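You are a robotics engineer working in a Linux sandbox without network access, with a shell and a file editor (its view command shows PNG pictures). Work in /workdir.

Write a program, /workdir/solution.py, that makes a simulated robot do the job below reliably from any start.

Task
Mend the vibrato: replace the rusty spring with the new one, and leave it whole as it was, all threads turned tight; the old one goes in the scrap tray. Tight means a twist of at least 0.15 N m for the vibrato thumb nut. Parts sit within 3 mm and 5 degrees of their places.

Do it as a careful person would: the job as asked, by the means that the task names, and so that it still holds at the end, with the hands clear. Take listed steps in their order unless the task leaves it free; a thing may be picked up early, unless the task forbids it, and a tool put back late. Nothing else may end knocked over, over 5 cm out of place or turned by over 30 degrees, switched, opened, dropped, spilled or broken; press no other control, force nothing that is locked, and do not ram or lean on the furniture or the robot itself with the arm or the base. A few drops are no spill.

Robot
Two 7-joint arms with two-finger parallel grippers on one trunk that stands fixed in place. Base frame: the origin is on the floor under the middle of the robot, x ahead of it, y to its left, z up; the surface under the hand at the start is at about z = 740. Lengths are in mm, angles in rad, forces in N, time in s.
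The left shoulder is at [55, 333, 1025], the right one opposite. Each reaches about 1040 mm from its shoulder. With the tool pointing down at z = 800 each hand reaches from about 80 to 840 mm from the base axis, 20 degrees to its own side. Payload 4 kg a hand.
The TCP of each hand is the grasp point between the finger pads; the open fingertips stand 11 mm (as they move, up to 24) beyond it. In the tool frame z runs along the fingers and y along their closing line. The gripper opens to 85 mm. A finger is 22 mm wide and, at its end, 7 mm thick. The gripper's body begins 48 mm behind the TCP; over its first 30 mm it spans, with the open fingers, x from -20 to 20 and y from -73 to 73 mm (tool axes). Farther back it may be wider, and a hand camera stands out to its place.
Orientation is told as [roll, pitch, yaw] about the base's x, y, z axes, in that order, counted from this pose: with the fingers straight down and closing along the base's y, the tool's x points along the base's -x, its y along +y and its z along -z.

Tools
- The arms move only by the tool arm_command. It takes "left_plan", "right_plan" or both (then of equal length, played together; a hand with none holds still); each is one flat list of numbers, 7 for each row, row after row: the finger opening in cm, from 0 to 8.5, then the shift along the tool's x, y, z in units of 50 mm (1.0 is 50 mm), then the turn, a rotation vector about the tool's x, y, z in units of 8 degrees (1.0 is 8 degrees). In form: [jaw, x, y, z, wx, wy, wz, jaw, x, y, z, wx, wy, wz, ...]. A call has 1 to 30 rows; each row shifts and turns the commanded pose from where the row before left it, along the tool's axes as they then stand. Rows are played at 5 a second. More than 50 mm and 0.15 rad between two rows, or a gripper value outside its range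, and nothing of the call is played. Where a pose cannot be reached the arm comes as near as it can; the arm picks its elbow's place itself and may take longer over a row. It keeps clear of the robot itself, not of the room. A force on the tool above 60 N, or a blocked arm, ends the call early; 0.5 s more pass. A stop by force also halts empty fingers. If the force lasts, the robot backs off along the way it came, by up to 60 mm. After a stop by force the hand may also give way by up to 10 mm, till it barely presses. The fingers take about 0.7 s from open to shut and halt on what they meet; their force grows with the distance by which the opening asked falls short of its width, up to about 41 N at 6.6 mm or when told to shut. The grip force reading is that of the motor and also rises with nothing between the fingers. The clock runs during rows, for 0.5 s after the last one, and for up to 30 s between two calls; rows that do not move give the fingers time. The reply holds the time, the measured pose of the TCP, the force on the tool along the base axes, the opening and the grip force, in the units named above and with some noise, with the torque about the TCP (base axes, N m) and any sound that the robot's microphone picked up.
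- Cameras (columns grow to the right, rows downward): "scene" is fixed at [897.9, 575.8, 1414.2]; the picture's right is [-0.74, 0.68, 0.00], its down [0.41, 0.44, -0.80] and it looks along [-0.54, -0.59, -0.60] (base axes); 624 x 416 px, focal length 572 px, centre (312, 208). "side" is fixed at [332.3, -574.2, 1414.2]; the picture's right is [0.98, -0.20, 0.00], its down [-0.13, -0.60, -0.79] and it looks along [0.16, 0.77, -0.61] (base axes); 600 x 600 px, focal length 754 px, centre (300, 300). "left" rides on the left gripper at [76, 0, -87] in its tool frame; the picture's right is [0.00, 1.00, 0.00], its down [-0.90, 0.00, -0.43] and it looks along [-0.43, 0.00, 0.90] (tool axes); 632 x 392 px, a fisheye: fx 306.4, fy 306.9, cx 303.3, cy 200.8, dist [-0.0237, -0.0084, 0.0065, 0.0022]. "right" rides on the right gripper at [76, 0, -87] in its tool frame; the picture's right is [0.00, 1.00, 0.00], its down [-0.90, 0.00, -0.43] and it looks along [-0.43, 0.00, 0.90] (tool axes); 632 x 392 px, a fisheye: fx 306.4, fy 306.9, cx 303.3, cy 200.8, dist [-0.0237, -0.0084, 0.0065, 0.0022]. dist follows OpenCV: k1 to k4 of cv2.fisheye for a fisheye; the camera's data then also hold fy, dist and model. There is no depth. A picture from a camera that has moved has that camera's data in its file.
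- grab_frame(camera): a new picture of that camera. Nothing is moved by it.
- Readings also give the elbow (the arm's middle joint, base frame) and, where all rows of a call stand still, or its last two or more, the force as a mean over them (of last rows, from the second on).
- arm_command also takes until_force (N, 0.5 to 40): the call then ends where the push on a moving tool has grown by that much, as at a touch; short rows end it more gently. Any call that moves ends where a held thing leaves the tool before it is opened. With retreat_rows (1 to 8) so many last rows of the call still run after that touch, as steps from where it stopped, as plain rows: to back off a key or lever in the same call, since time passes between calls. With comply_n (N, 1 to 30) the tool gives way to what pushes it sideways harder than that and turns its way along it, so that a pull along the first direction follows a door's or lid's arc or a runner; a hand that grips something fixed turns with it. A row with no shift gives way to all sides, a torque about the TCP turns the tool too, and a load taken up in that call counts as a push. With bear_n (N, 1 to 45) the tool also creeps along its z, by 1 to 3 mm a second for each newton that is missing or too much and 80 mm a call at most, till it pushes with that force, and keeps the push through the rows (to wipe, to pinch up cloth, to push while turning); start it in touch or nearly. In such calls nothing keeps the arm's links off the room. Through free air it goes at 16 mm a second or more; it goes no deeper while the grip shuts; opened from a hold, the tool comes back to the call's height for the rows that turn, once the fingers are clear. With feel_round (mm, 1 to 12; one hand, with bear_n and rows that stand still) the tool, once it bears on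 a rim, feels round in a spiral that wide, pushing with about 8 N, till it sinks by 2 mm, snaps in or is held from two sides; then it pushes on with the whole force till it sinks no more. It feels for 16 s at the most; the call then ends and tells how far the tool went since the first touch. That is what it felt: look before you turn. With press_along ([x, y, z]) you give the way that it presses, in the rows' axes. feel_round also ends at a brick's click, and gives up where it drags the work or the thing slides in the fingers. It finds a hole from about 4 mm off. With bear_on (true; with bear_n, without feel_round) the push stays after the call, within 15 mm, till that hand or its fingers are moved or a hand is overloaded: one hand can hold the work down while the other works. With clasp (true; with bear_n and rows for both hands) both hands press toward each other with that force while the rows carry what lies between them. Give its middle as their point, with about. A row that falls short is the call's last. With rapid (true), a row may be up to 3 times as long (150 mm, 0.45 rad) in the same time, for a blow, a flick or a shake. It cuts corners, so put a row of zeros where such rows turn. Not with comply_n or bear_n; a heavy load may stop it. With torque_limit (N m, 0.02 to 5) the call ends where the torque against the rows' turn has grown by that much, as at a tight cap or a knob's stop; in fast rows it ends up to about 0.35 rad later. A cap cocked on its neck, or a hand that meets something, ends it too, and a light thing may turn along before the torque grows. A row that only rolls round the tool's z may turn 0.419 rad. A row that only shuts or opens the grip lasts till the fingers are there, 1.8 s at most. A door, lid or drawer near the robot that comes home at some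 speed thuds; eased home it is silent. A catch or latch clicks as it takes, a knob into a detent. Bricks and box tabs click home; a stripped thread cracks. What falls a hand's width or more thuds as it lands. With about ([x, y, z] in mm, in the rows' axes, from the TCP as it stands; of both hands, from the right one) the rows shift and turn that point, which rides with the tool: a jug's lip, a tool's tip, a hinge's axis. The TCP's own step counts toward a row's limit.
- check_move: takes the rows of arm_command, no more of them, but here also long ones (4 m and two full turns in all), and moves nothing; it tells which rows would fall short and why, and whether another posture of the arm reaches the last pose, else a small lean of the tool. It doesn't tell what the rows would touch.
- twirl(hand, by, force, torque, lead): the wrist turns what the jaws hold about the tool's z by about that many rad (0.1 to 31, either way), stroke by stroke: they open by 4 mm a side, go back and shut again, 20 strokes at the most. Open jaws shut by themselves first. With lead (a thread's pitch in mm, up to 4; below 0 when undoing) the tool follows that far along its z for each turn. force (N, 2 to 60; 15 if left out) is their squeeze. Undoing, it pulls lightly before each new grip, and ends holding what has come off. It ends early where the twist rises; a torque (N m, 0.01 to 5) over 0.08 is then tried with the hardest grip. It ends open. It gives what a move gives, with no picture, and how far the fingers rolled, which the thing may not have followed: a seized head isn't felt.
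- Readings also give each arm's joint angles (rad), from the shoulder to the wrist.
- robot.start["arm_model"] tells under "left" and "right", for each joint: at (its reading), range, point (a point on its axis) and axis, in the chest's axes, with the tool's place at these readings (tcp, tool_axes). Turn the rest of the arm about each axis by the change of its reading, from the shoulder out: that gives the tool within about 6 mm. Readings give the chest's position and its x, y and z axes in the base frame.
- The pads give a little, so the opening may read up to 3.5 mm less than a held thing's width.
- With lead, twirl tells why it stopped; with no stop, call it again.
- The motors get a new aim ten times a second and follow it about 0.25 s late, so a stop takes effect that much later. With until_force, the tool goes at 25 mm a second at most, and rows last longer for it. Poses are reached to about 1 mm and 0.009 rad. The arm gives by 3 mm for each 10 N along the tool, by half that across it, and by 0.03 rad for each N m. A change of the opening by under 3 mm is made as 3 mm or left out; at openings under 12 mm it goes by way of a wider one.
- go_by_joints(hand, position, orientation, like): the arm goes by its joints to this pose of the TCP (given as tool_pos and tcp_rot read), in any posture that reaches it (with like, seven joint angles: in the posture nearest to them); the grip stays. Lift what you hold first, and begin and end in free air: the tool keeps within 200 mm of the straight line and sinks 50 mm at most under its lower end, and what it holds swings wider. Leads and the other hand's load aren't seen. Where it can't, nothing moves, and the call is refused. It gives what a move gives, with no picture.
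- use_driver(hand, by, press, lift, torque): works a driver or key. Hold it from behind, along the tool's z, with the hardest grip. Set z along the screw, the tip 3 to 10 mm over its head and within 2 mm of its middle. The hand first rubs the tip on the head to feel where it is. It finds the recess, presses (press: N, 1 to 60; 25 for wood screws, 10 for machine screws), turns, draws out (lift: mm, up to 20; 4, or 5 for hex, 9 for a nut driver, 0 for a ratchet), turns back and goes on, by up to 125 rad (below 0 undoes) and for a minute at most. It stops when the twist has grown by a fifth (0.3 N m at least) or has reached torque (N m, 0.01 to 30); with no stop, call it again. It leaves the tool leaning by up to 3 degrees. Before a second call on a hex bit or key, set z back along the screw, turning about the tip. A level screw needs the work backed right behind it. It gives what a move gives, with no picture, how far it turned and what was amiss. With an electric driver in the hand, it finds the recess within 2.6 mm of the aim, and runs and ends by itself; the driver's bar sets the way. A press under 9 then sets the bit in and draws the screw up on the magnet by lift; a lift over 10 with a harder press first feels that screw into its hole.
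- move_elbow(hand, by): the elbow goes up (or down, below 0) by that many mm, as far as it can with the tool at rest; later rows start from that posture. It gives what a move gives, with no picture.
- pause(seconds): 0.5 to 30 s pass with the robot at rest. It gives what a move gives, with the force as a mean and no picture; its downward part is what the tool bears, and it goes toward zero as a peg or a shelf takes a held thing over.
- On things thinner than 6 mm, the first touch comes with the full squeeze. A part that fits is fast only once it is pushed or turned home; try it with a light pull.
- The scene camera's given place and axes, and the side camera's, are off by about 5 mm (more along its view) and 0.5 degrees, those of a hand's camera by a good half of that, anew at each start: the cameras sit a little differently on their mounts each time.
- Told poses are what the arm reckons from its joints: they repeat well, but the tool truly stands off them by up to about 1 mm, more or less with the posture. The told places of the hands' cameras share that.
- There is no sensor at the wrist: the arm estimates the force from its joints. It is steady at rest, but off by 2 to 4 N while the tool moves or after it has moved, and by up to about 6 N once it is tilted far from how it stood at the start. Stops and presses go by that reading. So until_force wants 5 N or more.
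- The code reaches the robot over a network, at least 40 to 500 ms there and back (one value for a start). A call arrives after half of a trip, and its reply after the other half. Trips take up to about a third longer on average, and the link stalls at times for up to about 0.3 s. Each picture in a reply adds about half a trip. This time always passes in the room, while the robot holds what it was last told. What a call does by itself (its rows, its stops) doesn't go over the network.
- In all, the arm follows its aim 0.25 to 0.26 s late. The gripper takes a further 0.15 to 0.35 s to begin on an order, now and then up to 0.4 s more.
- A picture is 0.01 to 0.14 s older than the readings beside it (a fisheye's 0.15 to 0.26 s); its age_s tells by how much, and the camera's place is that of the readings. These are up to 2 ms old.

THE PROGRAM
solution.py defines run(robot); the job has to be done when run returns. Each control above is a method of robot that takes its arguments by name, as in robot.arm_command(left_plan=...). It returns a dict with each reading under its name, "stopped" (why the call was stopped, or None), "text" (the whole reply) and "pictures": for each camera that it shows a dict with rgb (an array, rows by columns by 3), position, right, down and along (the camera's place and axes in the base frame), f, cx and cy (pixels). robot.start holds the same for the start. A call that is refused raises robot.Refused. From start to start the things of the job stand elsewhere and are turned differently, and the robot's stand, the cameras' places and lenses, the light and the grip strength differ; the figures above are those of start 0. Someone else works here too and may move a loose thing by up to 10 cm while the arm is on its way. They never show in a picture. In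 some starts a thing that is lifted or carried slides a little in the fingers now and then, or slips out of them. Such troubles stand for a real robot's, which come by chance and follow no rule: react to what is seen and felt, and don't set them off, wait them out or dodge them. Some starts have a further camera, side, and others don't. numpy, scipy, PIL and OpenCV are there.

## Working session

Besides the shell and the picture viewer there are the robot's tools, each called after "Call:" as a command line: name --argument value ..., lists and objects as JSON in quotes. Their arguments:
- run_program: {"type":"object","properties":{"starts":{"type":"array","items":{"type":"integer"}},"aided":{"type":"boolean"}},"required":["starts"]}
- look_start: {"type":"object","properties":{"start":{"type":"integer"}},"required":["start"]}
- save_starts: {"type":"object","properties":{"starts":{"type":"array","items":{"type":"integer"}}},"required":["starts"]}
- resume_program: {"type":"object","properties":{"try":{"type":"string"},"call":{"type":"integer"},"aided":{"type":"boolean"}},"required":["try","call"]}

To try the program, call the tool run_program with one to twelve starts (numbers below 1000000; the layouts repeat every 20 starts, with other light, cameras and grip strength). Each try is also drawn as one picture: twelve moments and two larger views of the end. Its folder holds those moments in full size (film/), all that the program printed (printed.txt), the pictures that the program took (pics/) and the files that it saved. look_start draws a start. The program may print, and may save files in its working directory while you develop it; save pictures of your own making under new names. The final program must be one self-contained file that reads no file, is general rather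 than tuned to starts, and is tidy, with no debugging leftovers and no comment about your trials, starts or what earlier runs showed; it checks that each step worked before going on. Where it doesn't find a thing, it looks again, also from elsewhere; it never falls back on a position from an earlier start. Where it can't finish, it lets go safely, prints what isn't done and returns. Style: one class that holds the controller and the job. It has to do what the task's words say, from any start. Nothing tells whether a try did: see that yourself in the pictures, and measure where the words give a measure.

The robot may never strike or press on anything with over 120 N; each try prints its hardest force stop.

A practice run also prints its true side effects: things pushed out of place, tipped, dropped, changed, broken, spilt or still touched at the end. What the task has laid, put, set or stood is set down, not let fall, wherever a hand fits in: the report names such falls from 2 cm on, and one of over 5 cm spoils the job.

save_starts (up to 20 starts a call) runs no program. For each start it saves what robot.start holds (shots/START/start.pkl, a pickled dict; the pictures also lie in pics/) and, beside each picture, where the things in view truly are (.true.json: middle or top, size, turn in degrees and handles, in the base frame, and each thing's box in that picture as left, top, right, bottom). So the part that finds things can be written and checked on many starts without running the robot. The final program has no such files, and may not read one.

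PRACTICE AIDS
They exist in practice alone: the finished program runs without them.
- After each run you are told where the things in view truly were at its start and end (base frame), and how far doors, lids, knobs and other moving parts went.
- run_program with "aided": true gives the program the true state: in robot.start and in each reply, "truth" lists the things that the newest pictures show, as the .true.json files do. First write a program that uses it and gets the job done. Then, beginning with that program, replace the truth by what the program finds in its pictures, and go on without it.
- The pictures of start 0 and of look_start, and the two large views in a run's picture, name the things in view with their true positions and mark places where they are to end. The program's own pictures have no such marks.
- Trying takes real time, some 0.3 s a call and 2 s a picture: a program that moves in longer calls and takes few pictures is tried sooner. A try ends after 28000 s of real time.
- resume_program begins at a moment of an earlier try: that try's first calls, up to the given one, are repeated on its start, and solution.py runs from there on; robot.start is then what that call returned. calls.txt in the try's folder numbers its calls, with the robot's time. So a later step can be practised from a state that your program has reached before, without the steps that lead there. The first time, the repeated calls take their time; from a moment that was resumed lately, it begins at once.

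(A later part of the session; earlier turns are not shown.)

Call:
resume_program --try "005_start0" --call 137 --aided true

```text
start 0: the program ran to its end; ended at 416 s after 84 calls; force stops 0; side effects: vibrato lever is still touched; picture: runs/007_start0/film.png
truly, at the start (base frame, mm): spring middle [482.0, -58.0, 766.0], turned 78.0 degrees; spring cap middle [420.0, 155.0, 818.0], turned -90.0 degrees; vibrato handle middle [420.0, 203.0, 824.0], turned -90.0 degrees; vibrato thumb nut middle [420.0, 155.0, 833.0], turned -90.0 degrees; rusty spring middle [420.0, 155.0, 802.0], turned -90.0 degrees; scrap tray top [351.0, -50.0, 757.0], turned -90.0 degrees; vibrato leaflet middle [735.0, 41.0, 873.0], turned -84.0 degrees; red scrap dish middle [351.0, -50.0, 766.0], turned -90.0 degrees; spring vibrato middle [446.0, 160.0, 793.0], turned -90.0 degrees; vibrato work board middle [426.0, 185.0, 750.0], turned -90.0 degrees
truly, at the end (base frame, mm): spring middle [419.0, 155.0, 802.0], turned 77.0 degrees; spring cap middle [420.0, 156.0, 818.0], turned -91.0 degrees; vibrato handle middle [419.0, 203.0, 824.0], turned -90.0 degrees; vibrato thumb nut middle [419.0, 156.0, 834.0], turned 28.0 degrees; rusty spring middle [351.0, -49.0, 770.0], turned -91.0 degrees; scrap tray top [351.0, -50.0, 757.0], turned -90.0 degrees; spring vibrato middle [445.0, 161.0, 793.0], turned -91.0 degrees; vibrato work board middle [426.0, 185.0, 750.0], turned -90.0 degrees; red scrap dish middle [351.0, -50.0, 766.0], turned -90.0 degrees; vibrato leaflet middle [735.0, 41.0, 873.0], turned -84.0 degrees; flannel middle [715.0, 483.0, 760.0], its own corners [[710.0, 586.0, 741.0], [649.0, 476.0, 742.0], [720.0, 359.0, 754.0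], [785.0, 580.0, 741.0]], 30% lying open
0.11, 0.14] w 20.5 23.7 q7 -1.937  []
    TRUTH vibrato thumb nut [419.0, 156.0, 837.0] -112.0 0 [831.0, 843.0]
go r t 327.9 [419.0, 155.3, 855.6] [419.1 155.8 858.1] [0.0, -0.002, 1.573] F [-0.7, 1.7, -6.2] M [-0.23, -0.08, 0.15] w 20.5 23.2 q7 -1.936  []
go r t 328.8 [418.8, 155.3, 855.3] [419.1 155.8 855.6] [-0.002, -0.002, 1.573] F [-1.8, 0.1, 0.8] M [-0.21, -0.15, 0.13] w 20.5 24.0 q7 -1.936  []
grip r t 330.1 [418.8, 155.4, 855.5]  [-0.002, -0.002, 1.573] F [-0.8, 0.3, -0.5] M [-0.17, -0.26, 0.14] w 31.5 0.0 q7 -1.936  []
go r t 334.8 [420.0, 154.9, 855.3] [419.1 155.8 855.6] [-0.002, -0.002, 0.004] F [-0.8, 1.6, -0.9] M [-0.33, -0.15, 0.14] w 31.5 0.0 q7 1.712  []
grip r t 336.1 [419.5, 154.7, 855.2]  [-0.005, -0.002, 0.0] F [-1.0, -2.7, 0.3] M [-0.18, -0.04, 0.19] w 20.5 24.5 q7 1.712  []
go r t 340.8 [419.1, 155.3, 854.9] [419.2 155.7 854.4] [0.0, -0.002, 1.562] F [-2.6, -4.0, 0.1] M [-0.2, -0.17, 0.08] w 20.5 23.4 q7 -1.988  []
    TRUTH vibrato thumb nut [419.0, 156.0, 837.0] -22.0 0 [831.0, 843.0]
go r t 342.4 [419.1, 155.3, 854.9] [419.2 155.7 857.4] [0.0, -0.002, 1.569] F [-0.9, -0.7, -5.7] M [-0.15, -0.24, 0.04] w 20.5 23.5 q7 -1.983  []
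go r t 343.3 [419.1, 155.3, 854.9] [419.2 155.7 854.8] [0.0, -0.002, 1.571] F [-1.7, -1.2, 0.1] M [-0.14, -0.23, 0.04] w 20.5 23.8 q7 -1.983  []
grip r t 344.6 [419.1, 155.4, 855.0]  [0.0, -0.002, 1.571] F [-0.8, 0.6, -0.2] M [-0.2, -0.21, 0.03] w 31.5 0.2 q7 -1.983  []
go r t 349.2 [419.5, 155.3, 855.0] [419.2 155.7 854.8] [0.0, -0.002, 0.003] F [0.0, 0.6, -0.2] M [-0.26, -0.04, 0.24] w 31.5 0.1 q7 1.714  []
grip r t 350.5 [419.0, 155.3, 854.7]  [-0.002, -0.002, 0.002] F [-0.5, 1.5, -0.1] M [-0.36, -0.12, 0.26] w 20.5 24.1 q7 1.712  []
twirl r t 415.2 [418.9, 155.5, 851.9]  [-0.005, 0.004, 0.873] F [-0.5, -0.2, -0.2] M [-0.06, -0.08, 0.06] w 31.5 0.0 q7 -2.936  [('fingers rolled', 17.977), ('strokes', 6)]
ght_wrist_force: [-0.5, -0.2, -0.2]
right_mean force: [-0.46, -0.22, -0.17]
right_moment: [-0.06, -0.08, 0.06]
right_grip_width: 31.5
right_gripper_force: 0.0
right_joint angles: [1.175, 0.902, 0.515, 1.162, -0.426, 1.183, -2.936]
right_elbow: [193.9, -25.9, 1283.0]
chest position: [-0.1, 0.0, 1024.7]
chest axes: [[1.0, 0.0, 0.0], [0.0, 1.0, 0.0], [0.0, 0.0, 1.0]]
fingers rolled: 17.977
strokes: 6
    TRUTH vibrato thumb nut [419.0, 156.0, 834.0] 28.0 0 [828.0, 840.0]
    TRUTH vibrato handle [419.0, 203.0, 824.0] -90.0 0 [820.0, 827.0]
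    TRUTH spring vibrato [445.0, 161.0, 793.0] -91.0 0 [753.0, 834.0]
```

```bash
cd /workdir; d=$(ls -d runs/* | tail -1); echo $d; cut -c1-300 $d/printed.txt | sed 's/, /,/g; s/(right hand).*was asked//' | tail -n +14
```

```text
runs/007_start0
    TRUTH spring [419.0,156.0,802.0] 77.0 0 [789.0,815.0]
    TRUTH spring vibrato [445.0,161.0,793.0] -91.0 0 [753.0,834.0]
go r t 252.6 [549.9,196.1,869.7] [550. 197. 870.] [-0.002,0.0,1.574] F [-0.4,-0.3,-0.6] M [-0.04,-0.08,0.35] w 42.6 0.1 q7 -2.382  []
go r t 254.2 [550.3,197.4,810.5] [550. 197. 810.] [0.0,0.002,1.574] F [0.9,-0.5,0.3] M [-0.04,0.2,0.09] w 42.6 0.0 q7 -2.342  []
go r t 255.7 [549.8,197.4,776.8] [550.  197.  777.3] [0.0,0.002,1.574] F [-0.1,0.4,0.5] M [-0.18,0.04,0.07] w 42.6 0.1 q7 -2.332  []
grip r t 257.7 [549.9,197.3,776.9]  [0.0,0.002,1.574] F [0.4,0.4,0.1] M [-0.15,0.12,0.1] w 28.1 40.0 q7 -2.332  []
go r t 260.5 [549.4,196.0,879.4] [550. 197. 880.] [-0.005,-0.003,1.574] F [-0.3,0.3,-0.5] M [-0.2,-0.1,0.09] w 28.1 39.9 q7 -2.384  []
go r t 263.0 [419.6,156.2,863.3] [419.2 155.7 863. ] [-0.002,0.0,1.574] F [0.4,0.3,-0.1] M [-0.11,0.12,0.13] w 28.1 39.9 q7 -2.358  []
    TRUTH spring cap [420.0,156.0,843.0] -91.0 1 [840.0,846.0]
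go r t 268.2 [419.6,156.5,838.3] [419.2 155.7 834. ] [-0.002,0.0,1.574] F [-1.6,0.9,1.6] M [-0.34,-0.34,0.1] w 28.1 39.8 q7 -2.351 stopped in row 20 ; the []
    TRUTH spring cap [419.0,156.0,818.0] -91.0 1 [815.0,822.0]
grip r t 270.0 [419.6,156.5,838.3]  [-0.002,0.0,1.574] F [-1.4,1.1,0.9] M [-0.34,-0.33,0.09] w 42.2 0.0 q7 -2.351  []
go r t 271.1 [420.3,156.6,880.1] [419.2 155.7 880. ] [-0.004,0.0,1.574] F [0.2,0.0,-0.1] M [-0.13,0.09,0.17] w 42.2 0.1 q7 -2.361  []
    TRUTH spring cap [420.0,156.0,818.0] -91.0 0 [815.0,821.0]
    TRUTH spring vibrato [445.0,161.0,793.0] -91.0 0 [753.0,834.0]
go r t 272.7 [324.3,189.7,880.6] [324. 190. 880.] [-0.007,0.001,1.573] F [0.2,-0.4,0.0] M [-0.08,-0.03,-0.02] w 27.7 0.2 q7 -2.52  []
go r t 274.2 [323.4,190.7,778.0] [324. 190. 778.] [-0.002,0.0,1.574] F [-0.1,-0.1,0.2] M [0.08,-0.02,0.06] w 28.1 0.1 q7 -2.487  []
grip r t 275.7 [323.6,190.5,778.2]  [-0.002,0.0,1.574] F [-0.6,-0.7,0.9] M [0.12,-0.05,0.04] w 14.8 41.0 q7 -2.487  []
go r t 277.5 [323.8,190.5,880.2] [323.9 190.2 880. ] [-0.002,0.0,1.574] F [0.3,0.8,-1.9] M [-0.07,-0.07,0.05] w 14.8 40.4 q7 -2.513  []
go r t 279.4 [420.2,190.6,863.1] [419.2 190.7 863. ] [-0.002,0.0,1.574] F [-0.6,0.2,0.6] M [-0.21,-0.16,0.2] w 14.8 40.8 q7 -2.396  []
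    TRUTH vibrato handle [420.0,203.0,841.0] -90.0 0 [838.0,844.0]
go r t 283.9 [419.2,191.1,846.1] [419.7 190.7 840. ] [-0.002,0.002,1.572] F [-1.1,0.0,-0.2] M [-0.16,-0.17,0.14] w 14.8 40.4 q7 -2.395 stopped in row 16 ; the []
    TRUTH vibrato handle [419.0,204.0,824.0] -90.0 0 [821.0,827.0]
grip r t 285.6 [419.1,191.1,846.0]  [-0.002,0.002,1.574] F [-1.0,0.1,-0.5] M [-0.14,-0.17,0.16] w 27.7 0.1 q7 -2.395  []
go r t 286.7 [420.0,190.5,880.5] [419.7 190.7 880. ] [-0.003,0.0,1.573] F [0.3,-0.1,0.3] M [-0.18,0.04,0.09] w 27.7 0.1 q7 -2.402  []
    TRUTH vibrato handle [419.0,204.0,824.0] -90.0 0 [821.0,827.0]
    TRUTH spring vibrato [445.0,161.0,793.0] -91.0 0 [753.0,834.0]
go r t 288.4 [543.6,116.9,879.5] [544. 116. 880.] [0.002,-0.002,1.575] F [-0.5,0.8,-0.1] M [-0.18,-0.21,0.0] w 36.5 0.1 q7 -2.197  []
go r t 289.9 [543.8,116.3,777.4] [544.  116.4 778.2] [-0.002,0.002,1.574] F [0.0,0.4,0.4] M [-0.31,-0.11,0.08] w 36.5 0.1 q7 -2.176  []
grip r t 291.8 [543.9,116.4,777.7]  [-0.002,0.002,1.574] F [-0.2,0.2,0.5] M [-0.28,-0.14,0.08] w 20.5 24.2 q7 -2.176  []
go r t 293.6 [543.8,116.3,880.1] [544.  116.4 880. ] [-0.002,0.002,1.573] F [0.1,0.5,-0.5] M [-0.17,-0.16,0.11] w 20.5 23.8 q7 -2.197  []
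go r t 302.1 [419.7,155.2,879.4] [419.2 155.7 880. ] [0.002,0.0,0.002] F [-1.2,0.1,0.5] M [-0.12,-0.24,0.08] w 20.5 24.4 q7 1.868  []
go r t 303.2 [419.4,155.5,866.3] [419.2 155.7 866. ] [0.002,0.0,0.0] F [-0.4,-0.1,-0.4] M [-0.19,-0.09,-0.01] w 20.5 24.1 q7 1.859  []
    TRUTH vibrato thumb nut [419.0,156.0,848.0] 68.0 0 [842.0,854.0]
go r t 306.8 [419.5,155.4,857.6] [419.2 155.7 850. ] [0.002,0.0,-0.002] F [0.6,-0.4,0.8] M [-0.07,0.02,0.07] w 20.5 23.7 q7 1.855 stopped in row 13 ; the []
    TRUTH vibrato thumb nut [418.0,156.0,839.0] 68.0 0 [833.0,845.0]
go r t 311.9 [418.6,156.2,856.9] [419.2 155.7 855.8] [-0.003,-0.004,1.573] F [-2.2,-0.9,0.7] M [0.09,0.0,0.04] w 20.5 23.8 q7 -2.007  []
    TRUTH vibrato thumb nut [419.0,156.0,838.0] 158.0 0 [832.0,844.0]
go r t 313.4 [418.6,156.1,856.9] [419.1 155.7 858.8] [-0.001,-0.004,1.574] F [-1.5,1.8,-3.4] M [0.09,-0.11,0.06] w 20.5 24.4 q7 -2.007  []
go r t 314.3 [418.7,156.1,856.8] [419.1 155.7 856.4] [-0.001,-0.004,1.574] F [-2.6,0.9,1.0] M [0.03,-0.11,0.06] w 20.5 24.3 q7 -2.007  []
grip r t 315.6 [419.4,155.2,855.8]  [-0.001,-0.004,1.574] F [0.1,-0.1,-0.5] M [-0.09,-0.04,0.1] w 31.5 0.1 q7 -2.004  []
go r t 320.3 [419.1,155.1,856.3] [419.1 155.7 856.4] [0.002,-0.002,0.007] F [0.1,1.0,0.2] M [-0.33,0.01,0.02] w 31.5 0.1 q7 1.73  []
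grip r t 321.6 [419.2,155.4,855.8]  [-0.001,-0.001,0.004] F [-0.6,0.8,0.1] M [-0.32,-0.01,-0.01] w 20.5 23.4 q7 1.728  []
go r t 326.3 [418.6,156.3,855.3] [419.2 155.7 855.1] [-0.002,-0.002,1.573] F [-2.4,0.5,-0.1] M [-0.16,-0.11,0.14] w 20.5 23.7 q7 -1.937  []
    TRUTH vibrato thumb nut [419.0,156.0,837.0] -112.0 0 [831.0,843.0]
go r t 327.9 [419.0,155.3,855.6] [419.1 155.8 858.1] [0.0,-0.002,1.573] F [-0.7,1.7,-6.2] M [-0.23,-0.08,0.15] w 20.5 23.2 q7 -1.936  []
go r t 328.8 [418.8,155.3,855.3] [419.1 155.8 855.6] [-0.002,-0.002,1.573] F [-1.8,0.1,0.8] M [-0.21,-0.15,0.13] w 20.5 24.0 q7 -1.936  []
grip r t 330.1 [418.8,155.4,855.5]  [-0.002,-0.002,1.573] F [-0.8,0.3,-0.5] M [-0.17,-0.26,0.14] w 31.5 0.0 q7 -1.936  []
go r t 334.8 [420.0,154.9,855.3] [419.1 155.8 855.6] [-0.002,-0.002,0.004] F [-0.8,1.6,-0.9] M [-0.33,-0.15,0.14] w 31.5 0.0 q7 1.712  []
grip r t 336.1 [419.5,154.7,855.2]  [-0.005,-0.002,0.0] F [-1.0,-2.7,0.3] M [-0.18,-0.04,0.19] w 20.5 24.5 q7 1.712  []
go r t 340.8 [419.1,155.3,854.9] [419.2 155.7 854.4] [0.0,-0.002,1.562] F [-2.6,-4.0,0.1] M [-0.2,-0.17,0.08] w 20.5 23.4 q7 -1.988  []
    TRUTH vibrato thumb nut [419.0,156.0,837.0] -22.0 0 [831.0,843.0]
go r t 342.4 [419.1,155.3,854.9] [419.2 155.7 857.4] [0.0,-0.002,1.569] F [-0.9,-0.7,-5.7] M [-0.15,-0.24,0.04] w 20.5 23.5 q7 -1.983  []
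go r t 343.3 [419.1,155.3,854.9] [419.2 155.7 854.8] [0.0,-0.002,1.571] F [-1.7,-1.2,0.1] M [-0.14,-0.23,0.04] w 20.5 23.8 q7 -1.983  []
grip r t 344.6 [419.1,155.4,855.0]  [0.0,-0.002,1.571] F [-0.8,0.6,-0.2] M [-0.2,-0.21,0.03] w 31.5 0.2 q7 -1.983  []
go r t 349.2 [419.5,155.3,855.0] [419.2 155.7 854.8] [0.0,-0.002,0.003] F [0.0,0.6,-0.2] M [-0.26,-0.04,0.24] w 31.5 0.1 q7 1.714  []
grip r t 350.5 [419.0,155.3,854.7]  [-0.002,-0.002,0.002] F [-0.5,1.5,-0.1] M [-0.36,-0.12,0.26] w 20.5 24.1 q7 1.712  []
twirl r t 415.2 [418.9,155.5,851.9]  [-0.005,0.004,0.873] F [-0.5,-0.2,-0.2] M [-0.06,-0.08,0.06] w 31.5 0.0 q7 -2.936  [('fingers rolled',17.977),('strokes',6)]
ght_wrist_force: [-0.5,-0.2,-0.2]
right_mean force: [-0.46,-0.22,-0.17]
right_moment: [-0.06,-0.08,0.06]
right_grip_width: 31.5
right_gripper_force: 0.0
right_joint angles: [1.175,0.902,0.515,1.162,-0.426,1.183,-2.936]
right_elbow: [193.9,-25.9,1283.0]
chest position: [-0.1,0.0,1024.7]
chest axes: [[1.0,0.0,0.0],[0.0,1.0,0.0],[0.0,0.0,1.0]]
fingers rolled: 17.977
strokes: 6
    TRUTH vibrato thumb nut [419.0,156.0,834.0] 28.0 0 [828.0,840.0]
    TRUTH vibrato handle [419.0,203.0,824.0] -90.0 0 [820.0,827.0]
    TRUTH spring vibrato [445.0,161.0,793.0] -91.0 0 [753.0,834.0]
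```

```bash
cd /workdir; ls; ls dev runs; cat dev/base.py; cat dev/e4.py; cat dev/e5.py; cat dev/mont.py; cat summ.py
```

```text
dev
pics
runs
shots
solution.py
start0
summ.py
dev:
base.py
e1.py
e2.py
e3.py
e4.py
e5.py
mont.py

runs:
002_start0
003_start0
004_start0
005_start0
006_start0
007_start0
import numpy as np, cv2, pickle, time
from scipy.spatial.transform import Rotation as Rot
R0=np.diag([-1.,1,-1])
def ori(roll=0,pitch=0,yaw=0): return Rot.from_euler('xyz',[roll,pitch,yaw]).as_matrix()@R0
D=np.radians
def Rz(a): return Rot.from_euler('z',a).as_matrix()
def ext(w): return 57.15*np.sqrt(1-(0.656-(85-w)/114.3)**2)-33.1
class B:
    def __init__(s,robot):
        s.r=robot; s.last=dict(robot.start); s.jaw={h:s.last[h+'_grip_width'] for h in('left','right')}; s.n=0; s.truth={}
        s.note(robot.start); s.cmd={h:s.pose(h) for h in('left','right')}
    def note(s,o):
        s.last.update(o)
        for t in o.get('truth',[]) or []:
            s.truth[t['name']]=t
        return o
    def pose(s,h): return np.array(s.last[h+'_tool_pos'],float), ori(*s.last[h+'_tcp_rot'])
    def rows(s,h,p1,R1,step=45,ang=0.14,spin=None):
        p,R=s.cmd[h]; p1=np.array(p1,float)
        d=p1-p
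        if spin is not None:
            w=np.array([0,0,-spin]); R1=R@Rot.from_rotvec(w).as_matrix(); ang=ang if np.linalg.norm(d)>10 or ang!=.14 else .4
        else: w=Rot.from_matrix(R.T@R1).as_rotvec()
        n=max(1,int(np.ceil(max(np.linalg.norm(d)/step,np.linalg.norm(w)/ang))))
        out=[]
        for i in range(n):
            Ri=R@Rot.from_rotvec(w*i/n).as_matrix()
            out.append([min(s.jaw[h],85)/10,*(Ri.T@d/n/50),*(w/n/D(8))])
        s.cmd[h]=(p1,R1)
        return out
    def still(s,h,n=1): return [[min(s.jaw[h],85)/10,0,0,0,0,0,0]]*n
    def play(s,h,rows,**k):
        for i in range(0,len(rows),30):
            o=s.note(s.r.arm_command(**{h+'_plan':[float(x) for r in rows[i:i+30] for x in r]},**k))
            if o['stopped']: break
        return o
    def go(s,h,p1=None,R1=None,jaw=None,step=45,ang=.14,still=0,spin=None,**k):
        p,R=s.cmd[h]
        if R1 is None: R1=R
        if p1 is None: p1=p
        p1=np.array(p1,float)
        if jaw is not None: s.jaw[h]=jaw
        o=s.play(h,s.rows(h,p1,R1,step,ang,spin)+s.still(h,still),**k)
        if o['stopped']:
            if spin is not None: s.cmd[h]=s.pose(h)
            else:
                u=(p1-p)/np.linalg.norm(p1-p); s.cmd[h]=(p+u*((s.pose(h)[0]-p)@u),R1)
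        else:
            e=s.pose(h)[0]-s.cmd[h][0]
            if np.linalg.norm(e)>4: print('SHORT',e,o['text'][-400:]); s.cmd[h]=(s.pose(h)[0],s.cmd[h][1])
            elif np.linalg.norm(o[h+'_wrist_force'])<2.5: s.cmd[h]=(s.cmd[h][0]+np.sign(e)*np.maximum(abs(e)-.5,0),s.cmd[h][1])
        s.show(h,'go',o,p1); return o
    def z(s,h,z,**k): return s.go(h,[*s.cmd[h][0][:2],z],**k)
    def grip(s,h,jaw,n=1):
        s.jaw[h]=jaw; o=s.play(h,s.still(h,n)); s.show(h,'grip',o); return o
    def show(s,h,tag,o,aim=None):
        print(tag,h[0],'t',o['clock'],o[h+'_tool_pos'],'' if aim is None else np.round(aim,1),o[h+'_tcp_rot'],'F',o[h+'_wrist_force'],'M',o[h+'_moment'],'w',o[h+'_grip_width'],o[h+'_gripper_force'],'q7',o[h+'_joint angles'][6],(o['stopped'] or '')[:90],[(k,v) for k,v in o.items() if not any(k.startswith(a) for a in('left','right','chest','clock','text','stopped','pictures','truth'))])
    def snap(s,cam,name):
        o=s.note(s.r.grab_frame(camera=cam)); p=o['pictures'][cam]
        pickle.dump(dict(pic=p,truth=o.get('truth'),read={k:v for k,v in s.last.items() if k not in('pictures','truth','arm_model')}),open(name+'.pkl','wb'))
        return p
    def tell(s,*names):
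        for n in names:
            t=s.truth[n]; print('    TRUTH',n,t['centre'],t['yaw'],t['tilt'],t['foot_top_z'])
    def camgo(s,h,target,dist,R,**k):
        along=R@np.array([-.43,0,.903]); c=np.array(target)-along*dist
        return s.go(h,c-R@np.array([76,0,-87.]),R,**k)
def run(robot):
    b=B(robot); T=b.truth
    S=np.array(T['vibrato thumb nut']['centre'])*[1,1,0]
    P=lambda x,y,z:S+[x,y,z]
    h='right'
    # survey
    b.go('left',P(0,300,1000),ori(0,0,D(90)),jaw=0)
    b.go(h,P(20,0,960),ori(),still=1); b.snap(h,'v0')
    for i in range(3):
        b.go(h,P(*(Rz(-(i+1)*np.pi/2)@[20,0,0])[:2],960),spin=-np.pi/2,still=1); b.snap(h,f'v{i+1}')
    R=Rot.from_euler('x',D(-65)).as_matrix()@ori(0,0,D(90))
    tcp=P(0,137,821)-R[:,0]*11-R[:,2]*10
    b.go('left',tcp+[0,50,60],R); b.go('left',tcp+[0,30,-10]); b.go('left',tcp+[0,0,-10],still=1); b.snap('left','l0')
    b.go('left',tcp+[0,0,5],step=1.5,until_force=5); b.z('left',b.cmd['left'][0][2]-.5,still=2); b.snap('left','l1'); b.snap('side','s0')
    b.go(h,P(0,0,890),jaw=36); b.z(h,852.5,still=1); b.snap(h,'n0')
    z=852.5
    for i in range(12):
        b.grip(h,17)
        a=D(270); z+=a/2/np.pi
        b.go(h,P(0,0,z),spin=a)
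        b.z(h,z+2.5,still=2)
        up=b.pose(h)[0][2]-z
        if i>5: b.snap(h,f'n{i}'); b.tell('vibrato thumb nut','vibrato handle')
        if i>5 and T['vibrato thumb nut']['foot_top_z'][0]>834.5: break
        b.z(h,z); b.grip(h,32); b.go(h,spin=-a)
    b.z(h,890,still=1); b.snap(h,'m0'); b.snap('left','l2'); b.tell('vibrato thumb nut','vibrato handle')
    b.go(h,P(125,-40,890)); b.z(h,790); b.z(h,770,step=2,until_force=5); b.grip(h,40); b.z(h,890,still=1); b.snap(h,'m1');b.tell('vibrato thumb nut')
    b.go(h,P(0,35,890),spin=-D(270),jaw=28,still=1); b.snap(h,'h0')
    b.z(h,822+ext(14),still=1); b.snap(h,'h1');b.grip(h,0); b.snap(h,'h2')
    b.z(h,866,step=4,still=1); b.snap(h,'h3'); b.snap('left','l3');b.tell('vibrato handle','spring cap')
    b.z(h,880); b.go(h,P(-95,35,880),still=1); b.snap(h,'h4'); b.z(h,790); b.z(h,770,step=2,until_force=5); b.grip(h,28); b.z(h,880,still=1); b.snap(h,'h5'); b.tell('vibrato handle')
    b.go(h,P(0,0,880),jaw=42,still=1); b.snap(h,'c0'); b.z(h,816+ext(28),still=1); b.grip(h,20); b.snap(h,'c1')
    b.z(h,880,step=6,still=1); b.snap(h,'c2'); b.snap('left','l4'); b.tell('spring cap')
    b.go(h,P(130,40,880),still=1); b.snap(h,'c3'); b.z(h,790); b.z(h,770,step=2,until_force=5); b.grip(h,42); b.z(h,880,still=1); b.snap(h,'c4'); b.tell('spring cap')
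    b.go(h,P(0,0,880),jaw=38,still=1); b.snap(h,'o0'); b.z(h,798+ext(24),still=1); b.grip(h,16); b.snap(h,'o1')
    b.z(h,885,step=8,still=1); b.snap(h,'o2'); b.snap('left','l5'); b.tell('rusty spring')
    tr=np.array(T['scrap tray']['top'])
    b.go(h,[tr[0],tr[1],885],still=1); b.snap(h,'o3'); b.z(h,800); b.z(h,780,step=2,until_force=5); b.grip(h,36); b.z(h,880,still=1); b.snap(h,'o4'); b.tell('rusty spring')
    b.go(h,P(0,0,880),still=1); b.snap(h,'e0'); b.snap('left','l6'); b.go(h,P(0,76,860),still=1); b.snap(h,'e1'); b.z(h,880)
def run(robot):
    b=B(robot); T=b.truth; h='right'
    b.snap('side','s0'); b.snap('scene','s1')
    S=np.array([419.2,155.7,0]); P=lambda x,y,z:S+[x,y,z]
    b.jaw['left']=0; b.z('left',815)
    sp=np.array(T['spring']['centre'])
    b.go(h,[sp[0],sp[1]+40,860],jaw=40,still=1); b.snap(h,'p0')
    b.go(h,[sp[0],sp[1],830],still=1); b.snap(h,'p1'); b.z(h,762+ext(24),still=1); b.grip(h,16); b.snap(h,'p2')
    b.z(h,885,still=1); b.snap(h,'p3'); b.go(h,P(0,0,872),still=1); b.snap(h,'p4'); b.tell('spring')
    b.z(h,832,step=5); b.z(h,815,step=1.5,until_force=5); b.snap(h,'p5'); b.tell('spring'); b.grip(h,36); b.z(h,880,still=1); b.snap(h,'p6'); b.tell('spring','spring vibrato')
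    c=np.array(T['spring cap']['centre'])
    b.go(h,[c[0],c[1],870],jaw=42,still=1); b.snap(h,'q0'); b.go(h,[c[0],c[1],810],still=1); b.snap(h,'q1'); b.z(h,754+ext(28),still=1); b.grip(h,20); b.snap(h,'q2')
    b.z(h,880,still=1); b.snap(h,'q3'); b.go(h,P(0,0,863),still=1); b.snap(h,'q4'); b.tell('spring cap')
    b.z(h,834,step=1.5,until_force=6); b.snap(h,'q5'); b.tell('spring cap'); b.grip(h,42); b.z(h,880,still=1); b.snap(h,'q6'); b.tell('spring cap','spring vibrato')
    c=np.array(T['vibrato handle']['centre'])
    b.go(h,[c[0],c[1]-13,880],jaw=28); b.z(h,754+ext(14),still=1); b.grip(h,0); b.snap(h,'r2')
    b.z(h,880,still=1); b.snap(h,'r3'); b.go(h,P(0,35,863),still=1); b.snap(h,'r4'); b.tell('vibrato handle')
    b.z(h,840,step=1.5,until_force=6); b.snap(h,'r5'); b.tell('vibrato handle'); b.grip(h,28); b.z(h,880,still=1); b.snap(h,'r6'); b.tell('vibrato handle','spring vibrato')
    c=np.array(T['vibrato thumb nut']['centre'])
    b.go(h,[c[0],c[1],880],jaw=36); b.z(h,754.5+ext(22),still=1); b.grip(h,15); b.snap(h,'t2')
    b.z(h,880,still=1); b.snap(h,'t3'); b.go(h,P(0,0,880),spin=D(270)); b.z(h,866,still=1); b.snap(h,'t4'); b.tell('vibrato thumb nut')
    b.z(h,850,step=1,until_force=5); b.snap(h,'t5'); b.tell('vibrato thumb nut')
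    z=b.cmd[h][0][2]-1.0
    for i in range(3):
        a=D(270); z-=a/2/np.pi
        b.go(h,P(0,0,z),spin=-a); b.snap(h,f'u{i}'); b.tell('vibrato thumb nut')
        b.z(h,z+3,still=2); b.z(h,z+.5)
        b.grip(h,32); b.go(h,spin=a); b.grip(h,16)
    o=b.note(robot.twirl(hand=h,by=31,force=20,lead=1.0,torque=0.25)); b.show(h,'twirl',o); print(o['text'][-400:])
    b.snap(h,'w0'); b.tell('vibrato thumb nut','vibrato handle','spring vibrato')
import sys,pickle,glob
from PIL import Image, ImageDraw
def load(f):
    return Image.fromarray(pickle.load(open(f,'rb'))['pic']['rgb']) if f.endswith('.pkl') else Image.open(f).convert('RGB')
# usage: mont.py out cols scale [crop l,t,r,b|-] files...
out,cols,sc,crop=sys.argv[1],int(sys.argv[2]),float(sys.argv[3]),sys.argv[4]
fs=sys.argv[5:]; ims=[load(f) for f in fs]
if crop!='-': ims=[i.crop(tuple(map(int,crop.split(',')))) for i in ims]
ims=[i.resize((int(i.width*sc),int(i.height*sc)),Image.BICUBIC) for i in ims]
w=max(i.width for i in ims);h=max(i.height for i in ims)
M=Image.new('RGB',(w*cols,h*((len(ims)+cols-1)//cols)))
for k,i in enumerate(ims):
    ImageDraw.Draw(i).text((3,3),'/'.join(fs[k].split('/')[-3:]),fill=(255,255,0)); M.paste(i,((k%cols)*w,(k//cols)*h))
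M.save(out)
import json,glob,pickle,sys
for s in map(int,sys.argv[1:]):
    T={}
    for f in glob.glob(f'shots/{s}/pics/*.true.json'):
        for t in json.load(open(f))['things']: T[t['name']]=t
    st=pickle.load(open(f'shots/{s}/start.pkl','rb'))
    print('==',s,len(st['pictures']),st['left_tool_pos'],st['right_tool_pos'])
    for n in sorted(T):
        if n in ('spring cap','scrap tray','rusty spring'): continue
        t=T[n]; print('   ',n,t.get('centre',t.get('top')),t.get('size'),t.get('yaw'),t.get('tilt'))
```

```bash
cd /workdir; cat runs/007_start0/printed.txt | tail -60; tail -30 runs/007_start0/calls.txt; ls runs/007_start0 runs/005_start0
```

```text
go r t 271.1 [420.3, 156.6, 880.1] [419.2 155.7 880. ] [-0.004, 0.0, 1.574] F [0.2, 0.0, -0.1] M [-0.13, 0.09, 0.17] w 42.2 0.1 q7 -2.361  []
    TRUTH spring cap [420.0, 156.0, 818.0] -91.0 0 [815.0, 821.0]
    TRUTH spring vibrato [445.0, 161.0, 793.0] -91.0 0 [753.0, 834.0]
go r t 272.7 [324.3, 189.7, 880.6] [324. 190. 880.] [-0.007, 0.001, 1.573] F [0.2, -0.4, 0.0] M [-0.08, -0.03, -0.02] w 27.7 0.2 q7 -2.52  []
go r t 274.2 [323.4, 190.7, 778.0] [324. 190. 778.] [-0.002, 0.0, 1.574] F [-0.1, -0.1, 0.2] M [0.08, -0.02, 0.06] w 28.1 0.1 q7 -2.487  []
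grip r t 275.7 [323.6, 190.5, 778.2]  [-0.002, 0.0, 1.574] F [-0.6, -0.7, 0.9] M [0.12, -0.05, 0.04] w 14.8 41.0 q7 -2.487  []
go r t 277.5 [323.8, 190.5, 880.2] [323.9 190.2 880. ] [-0.002, 0.0, 1.574] F [0.3, 0.8, -1.9] M [-0.07, -0.07, 0.05] w 14.8 40.4 q7 -2.513  []
go r t 279.4 [420.2, 190.6, 863.1] [419.2 190.7 863. ] [-0.002, 0.0, 1.574] F [-0.6, 0.2, 0.6] M [-0.21, -0.16, 0.2] w 14.8 40.8 q7 -2.396  []
    TRUTH vibrato handle [420.0, 203.0, 841.0] -90.0 0 [838.0, 844.0]
go r t 283.9 [419.2, 191.1, 846.1] [419.7 190.7 840. ] [-0.002, 0.002, 1.572] F [-1.1, 0.0, -0.2] M [-0.16, -0.17, 0.14] w 14.8 40.4 q7 -2.395 stopped in row 16 (right hand): the force on the tool changed by as much as was asked; the []
    TRUTH vibrato handle [419.0, 204.0, 824.0] -90.0 0 [821.0, 827.0]
grip r t 285.6 [419.1, 191.1, 846.0]  [-0.002, 0.002, 1.574] F [-1.0, 0.1, -0.5] M [-0.14, -0.17, 0.16] w 27.7 0.1 q7 -2.395  []
go r t 286.7 [420.0, 190.5, 880.5] [419.7 190.7 880. ] [-0.003, 0.0, 1.573] F [0.3, -0.1, 0.3] M [-0.18, 0.04, 0.09] w 27.7 0.1 q7 -2.402  []
    TRUTH vibrato handle [419.0, 204.0, 824.0] -90.0 0 [821.0, 827.0]
    TRUTH spring vibrato [445.0, 161.0, 793.0] -91.0 0 [753.0, 834.0]
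go r t 288.4 [543.6, 116.9, 879.5] [544. 116. 880.] [0.002, -0.002, 1.575] F [-0.5, 0.8, -0.1] M [-0.18, -0.21, 0.0] w 36.5 0.1 q7 -2.197  []
go r t 289.9 [543.8, 116.3, 777.4] [544.  116.4 778.2] [-0.002, 0.002, 1.574] F [0.0, 0.4, 0.4] M [-0.31, -0.11, 0.08] w 36.5 0.1 q7 -2.176  []
grip r t 291.8 [543.9, 116.4, 777.7]  [-0.002, 0.002, 1.574] F [-0.2, 0.2, 0.5] M [-0.28, -0.14, 0.08] w 20.5 24.2 q7 -2.176  []
go r t 293.6 [543.8, 116.3, 880.1] [544.  116.4 880. ] [-0.002, 0.002, 1.573] F [0.1, 0.5, -0.5] M [-0.17, -0.16, 0.11] w 20.5 23.8 q7 -2.197  []
go r t 302.1 [419.7, 155.2, 879.4] [419.2 155.7 880. ] [0.002, 0.0, 0.002] F [-1.2, 0.1, 0.5] M [-0.12, -0.24, 0.08] w 20.5 24.4 q7 1.868  []
go r t 303.2 [419.4, 155.5, 866.3] [419.2 155.7 866. ] [0.002, 0.0, 0.0] F [-0.4, -0.1, -0.4] M [-0.19, -0.09, -0.01] w 20.5 24.1 q7 1.859  []
    TRUTH vibrato thumb nut [419.0, 156.0, 848.0] 68.0 0 [842.0, 854.0]
go r t 306.8 [419.5, 155.4, 857.6] [419.2 155.7 850. ] [0.002, 0.0, -0.002] F [0.6, -0.4, 0.8] M [-0.07, 0.02, 0.07] w 20.5 23.7 q7 1.855 stopped in row 13 (right hand): the force on the tool changed by as much as was asked; the []
    TRUTH vibrato thumb nut [418.0, 156.0, 839.0] 68.0 0 [833.0, 845.0]
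go r t 311.9 [418.6, 156.2, 856.9] [419.2 155.7 855.8] [-0.003, -0.004, 1.573] F [-2.2, -0.9, 0.7] M [0.09, 0.0, 0.04] w 20.5 23.8 q7 -2.007  []
    TRUTH vibrato thumb nut [419.0, 156.0, 838.0] 158.0 0 [832.0, 844.0]
go r t 313.4 [418.6, 156.1, 856.9] [419.1 155.7 858.8] [-0.001, -0.004, 1.574] F [-1.5, 1.8, -3.4] M [0.09, -0.11, 0.06] w 20.5 24.4 q7 -2.007  []
go r t 314.3 [418.7, 156.1, 856.8] [419.1 155.7 856.4] [-0.001, -0.004, 1.574] F [-2.6, 0.9, 1.0] M [0.03, -0.11, 0.06] w 20.5 24.3 q7 -2.007  []
grip r t 315.6 [419.4, 155.2, 855.8]  [-0.001, -0.004, 1.574] F [0.1, -0.1, -0.5] M [-0.09, -0.04, 0.1] w 31.5 0.1 q7 -2.004  []
go r t 320.3 [419.1, 155.1, 856.3] [419.1 155.7 856.4] [0.002, -0.002, 0.007] F [0.1, 1.0, 0.2] M [-0.33, 0.01, 0.02] w 31.5 0.1 q7 1.73  []
grip r t 321.6 [419.2, 155.4, 855.8]  [-0.001, -0.001, 0.004] F [-0.6, 0.8, 0.1] M [-0.32, -0.01, -0.01] w 20.5 23.4 q7 1.728  []
go r t 326.3 [418.6, 156.3, 855.3] [419.2 155.7 855.1] [-0.002, -0.002, 1.573] F [-2.4, 0.5, -0.1] M [-0.16, -0.11, 0.14] w 20.5 23.7 q7 -1.937  []
    TRUTH vibrato thumb nut [419.0, 156.0, 837.0] -112.0 0 [831.0, 843.0]
go r t 327.9 [419.0, 155.3, 855.6] [419.1 155.8 858.1] [0.0, -0.002, 1.573] F [-0.7, 1.7, -6.2] M [-0.23, -0.08, 0.15] w 20.5 23.2 q7 -1.936  []
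go r t 328.8 [418.8, 155.3, 855.3] [419.1 155.8 855.6] [-0.002, -0.002, 1.573] F [-1.8, 0.1, 0.8] M [-0.21, -0.15, 0.13] w 20.5 24.0 q7 -1.936  []
grip r t 330.1 [418.8, 155.4, 855.5]  [-0.002, -0.002, 1.573] F [-0.8, 0.3, -0.5] M [-0.17, -0.26, 0.14] w 31.5 0.0 q7 -1.936  []
go r t 334.8 [420.0, 154.9, 855.3] [419.1 155.8 855.6] [-0.002, -0.002, 0.004] F [-0.8, 1.6, -0.9] M [-0.33, -0.15, 0.14] w 31.5 0.0 q7 1.712  []
grip r t 336.1 [419.5, 154.7, 855.2]  [-0.005, -0.002, 0.0] F [-1.0, -2.7, 0.3] M [-0.18, -0.04, 0.19] w 20.5 24.5 q7 1.712  []
go r t 340.8 [419.1, 155.3, 854.9] [419.2 155.7 854.4] [0.0, -0.002, 1.562] F [-2.6, -4.0, 0.1] M [-0.2, -0.17, 0.08] w 20.5 23.4 q7 -1.988  []
    TRUTH vibrato thumb nut [419.0, 156.0, 837.0] -22.0 0 [831.0, 843.0]
go r t 342.4 [419.1, 155.3, 854.9] [419.2 155.7 857.4] [0.0, -0.002, 1.569] F [-0.9, -0.7, -5.7] M [-0.15, -0.24, 0.04] w 20.5 23.5 q7 -1.983  []
go r t 343.3 [419.1, 155.3, 854.9] [419.2 155.7 854.8] [0.0, -0.002, 1.571] F [-1.7, -1.2, 0.1] M [-0.14, -0.23, 0.04] w 20.5 23.8 q7 -1.983  []
grip r t 344.6 [419.1, 155.4, 855.0]  [0.0, -0.002, 1.571] F [-0.8, 0.6, -0.2] M [-0.2, -0.21, 0.03] w 31.5 0.2 q7 -1.983  []
go r t 349.2 [419.5, 155.3, 855.0] [419.2 155.7 854.8] [0.0, -0.002, 0.003] F [0.0, 0.6, -0.2] M [-0.26, -0.04, 0.24] w 31.5 0.1 q7 1.714  []
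grip r t 350.5 [419.0, 155.3, 854.7]  [-0.002, -0.002, 0.002] F [-0.5, 1.5, -0.1] M [-0.36, -0.12, 0.26] w 20.5 24.1 q7 1.712  []
twirl r t 415.2 [418.9, 155.5, 851.9]  [-0.005, 0.004, 0.873] F [-0.5, -0.2, -0.2] M [-0.06, -0.08, 0.06] w 31.5 0.0 q7 -2.936  [('fingers rolled', 17.977), ('strokes', 6)]
ght_wrist_force: [-0.5, -0.2, -0.2]
right_mean force: [-0.46, -0.22, -0.17]
right_moment: [-0.06, -0.08, 0.06]
right_grip_width: 31.5
right_gripper_force: 0.0
right_joint angles: [1.175, 0.902, 0.515, 1.162, -0.426, 1.183, -2.936]
right_elbow: [193.9, -25.9, 1283.0]
chest position: [-0.1, 0.0, 1024.7]
chest axes: [[1.0, 0.0, 0.0], [0.0, 1.0, 0.0], [0.0, 0.0, 1.0]]
fingers rolled: 17.977
strokes: 6
    TRUTH vibrato thumb nut [419.0, 156.0, 834.0] 28.0 0 [828.0, 840.0]
    TRUTH vibrato handle [419.0, 203.0, 824.0] -90.0 0 [820.0, 827.0]
    TRUTH spring vibrato [445.0, 161.0, 793.0] -91.0 0 [753.0, 834.0]
192 293.9 s grab_frame
193 300.6 s arm_command
194 302.1 s arm_command
195 303.2 s arm_command
196 303.4 s grab_frame
197 306.8 s arm_command
198 306.9 s grab_frame
199 311.9 s arm_command
200 312.0 s grab_frame
201 313.4 s arm_command
202 314.3 s arm_command
203 315.6 s arm_command
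204 320.3 s arm_command
205 321.6 s arm_command
206 326.3 s arm_command
207 326.5 s grab_frame
208 327.9 s arm_command
209 328.8 s arm_command
210 330.1 s arm_command
211 334.8 s arm_command
212 336.1 s arm_command
213 340.8 s arm_command
214 341.0 s grab_frame
215 342.4 s arm_command
216 343.3 s arm_command
217 344.6 s arm_command
218 349.2 s arm_command
219 350.5 s arm_command
220 415.2 s twirl
221 415.4 s grab_frame
runs/005_start0:
c0.pkl
c1.pkl
c2.pkl
c3.pkl
c4.pkl
calls.txt
e0.pkl
e1.pkl
film
film.png
h0.pkl
h1.pkl
h2.pkl
h3.pkl
h4.pkl
h5.pkl
l0.pkl
l1.pkl
l2.pkl
l3.pkl
l4.pkl
l5.pkl
l6.pkl
m0.pkl
m1.pkl
n0.pkl
n6.pkl
n7.pkl
n8.pkl
o0.pkl
o1.pkl
o2.pkl
o3.pkl
o4.pkl
pics
printed.txt
s0.pkl
solution.py
v0.pkl
v1.pkl
v2.pkl
v3.pkl

runs/007_start0:
calls.txt
film
film.png
p0.pkl
p1.pkl
p2.pkl
p3.pkl
p4.pkl
p5.pkl
p6.pkl
pics
printed.txt
q0.pkl
q1.pkl
q2.pkl
q3.pkl
q4.pkl
q5.pkl
q6.pkl
r2.pkl
r3.pkl
r4.pkl
r5.pkl
r6.pkl
s0.pkl
s1.pkl
solution.py
t2.pkl
t3.pkl
t4.pkl
t5.pkl
u0.pkl
u1.pkl
u2.pkl
w0.pkl
```

```bash
cd /workdir; python dev/mont.py /tmp/a.png 3 1 - runs/007_start0/{p0,p1,p2,p3,p4,p5,p6,q0,q1}.pkl; python dev/mont.py /tmp/b.png 3 1 - runs/007_start0/{q3,q4,q6,r3,r4,r6,t3,t4,w0}.pkl;  python dev/mont.py /tmp/c.png 2 1.5 - runs/005_start0/{v0,v1,v2,v3,e0,e1}.pkl
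```

```text
(no output)
```

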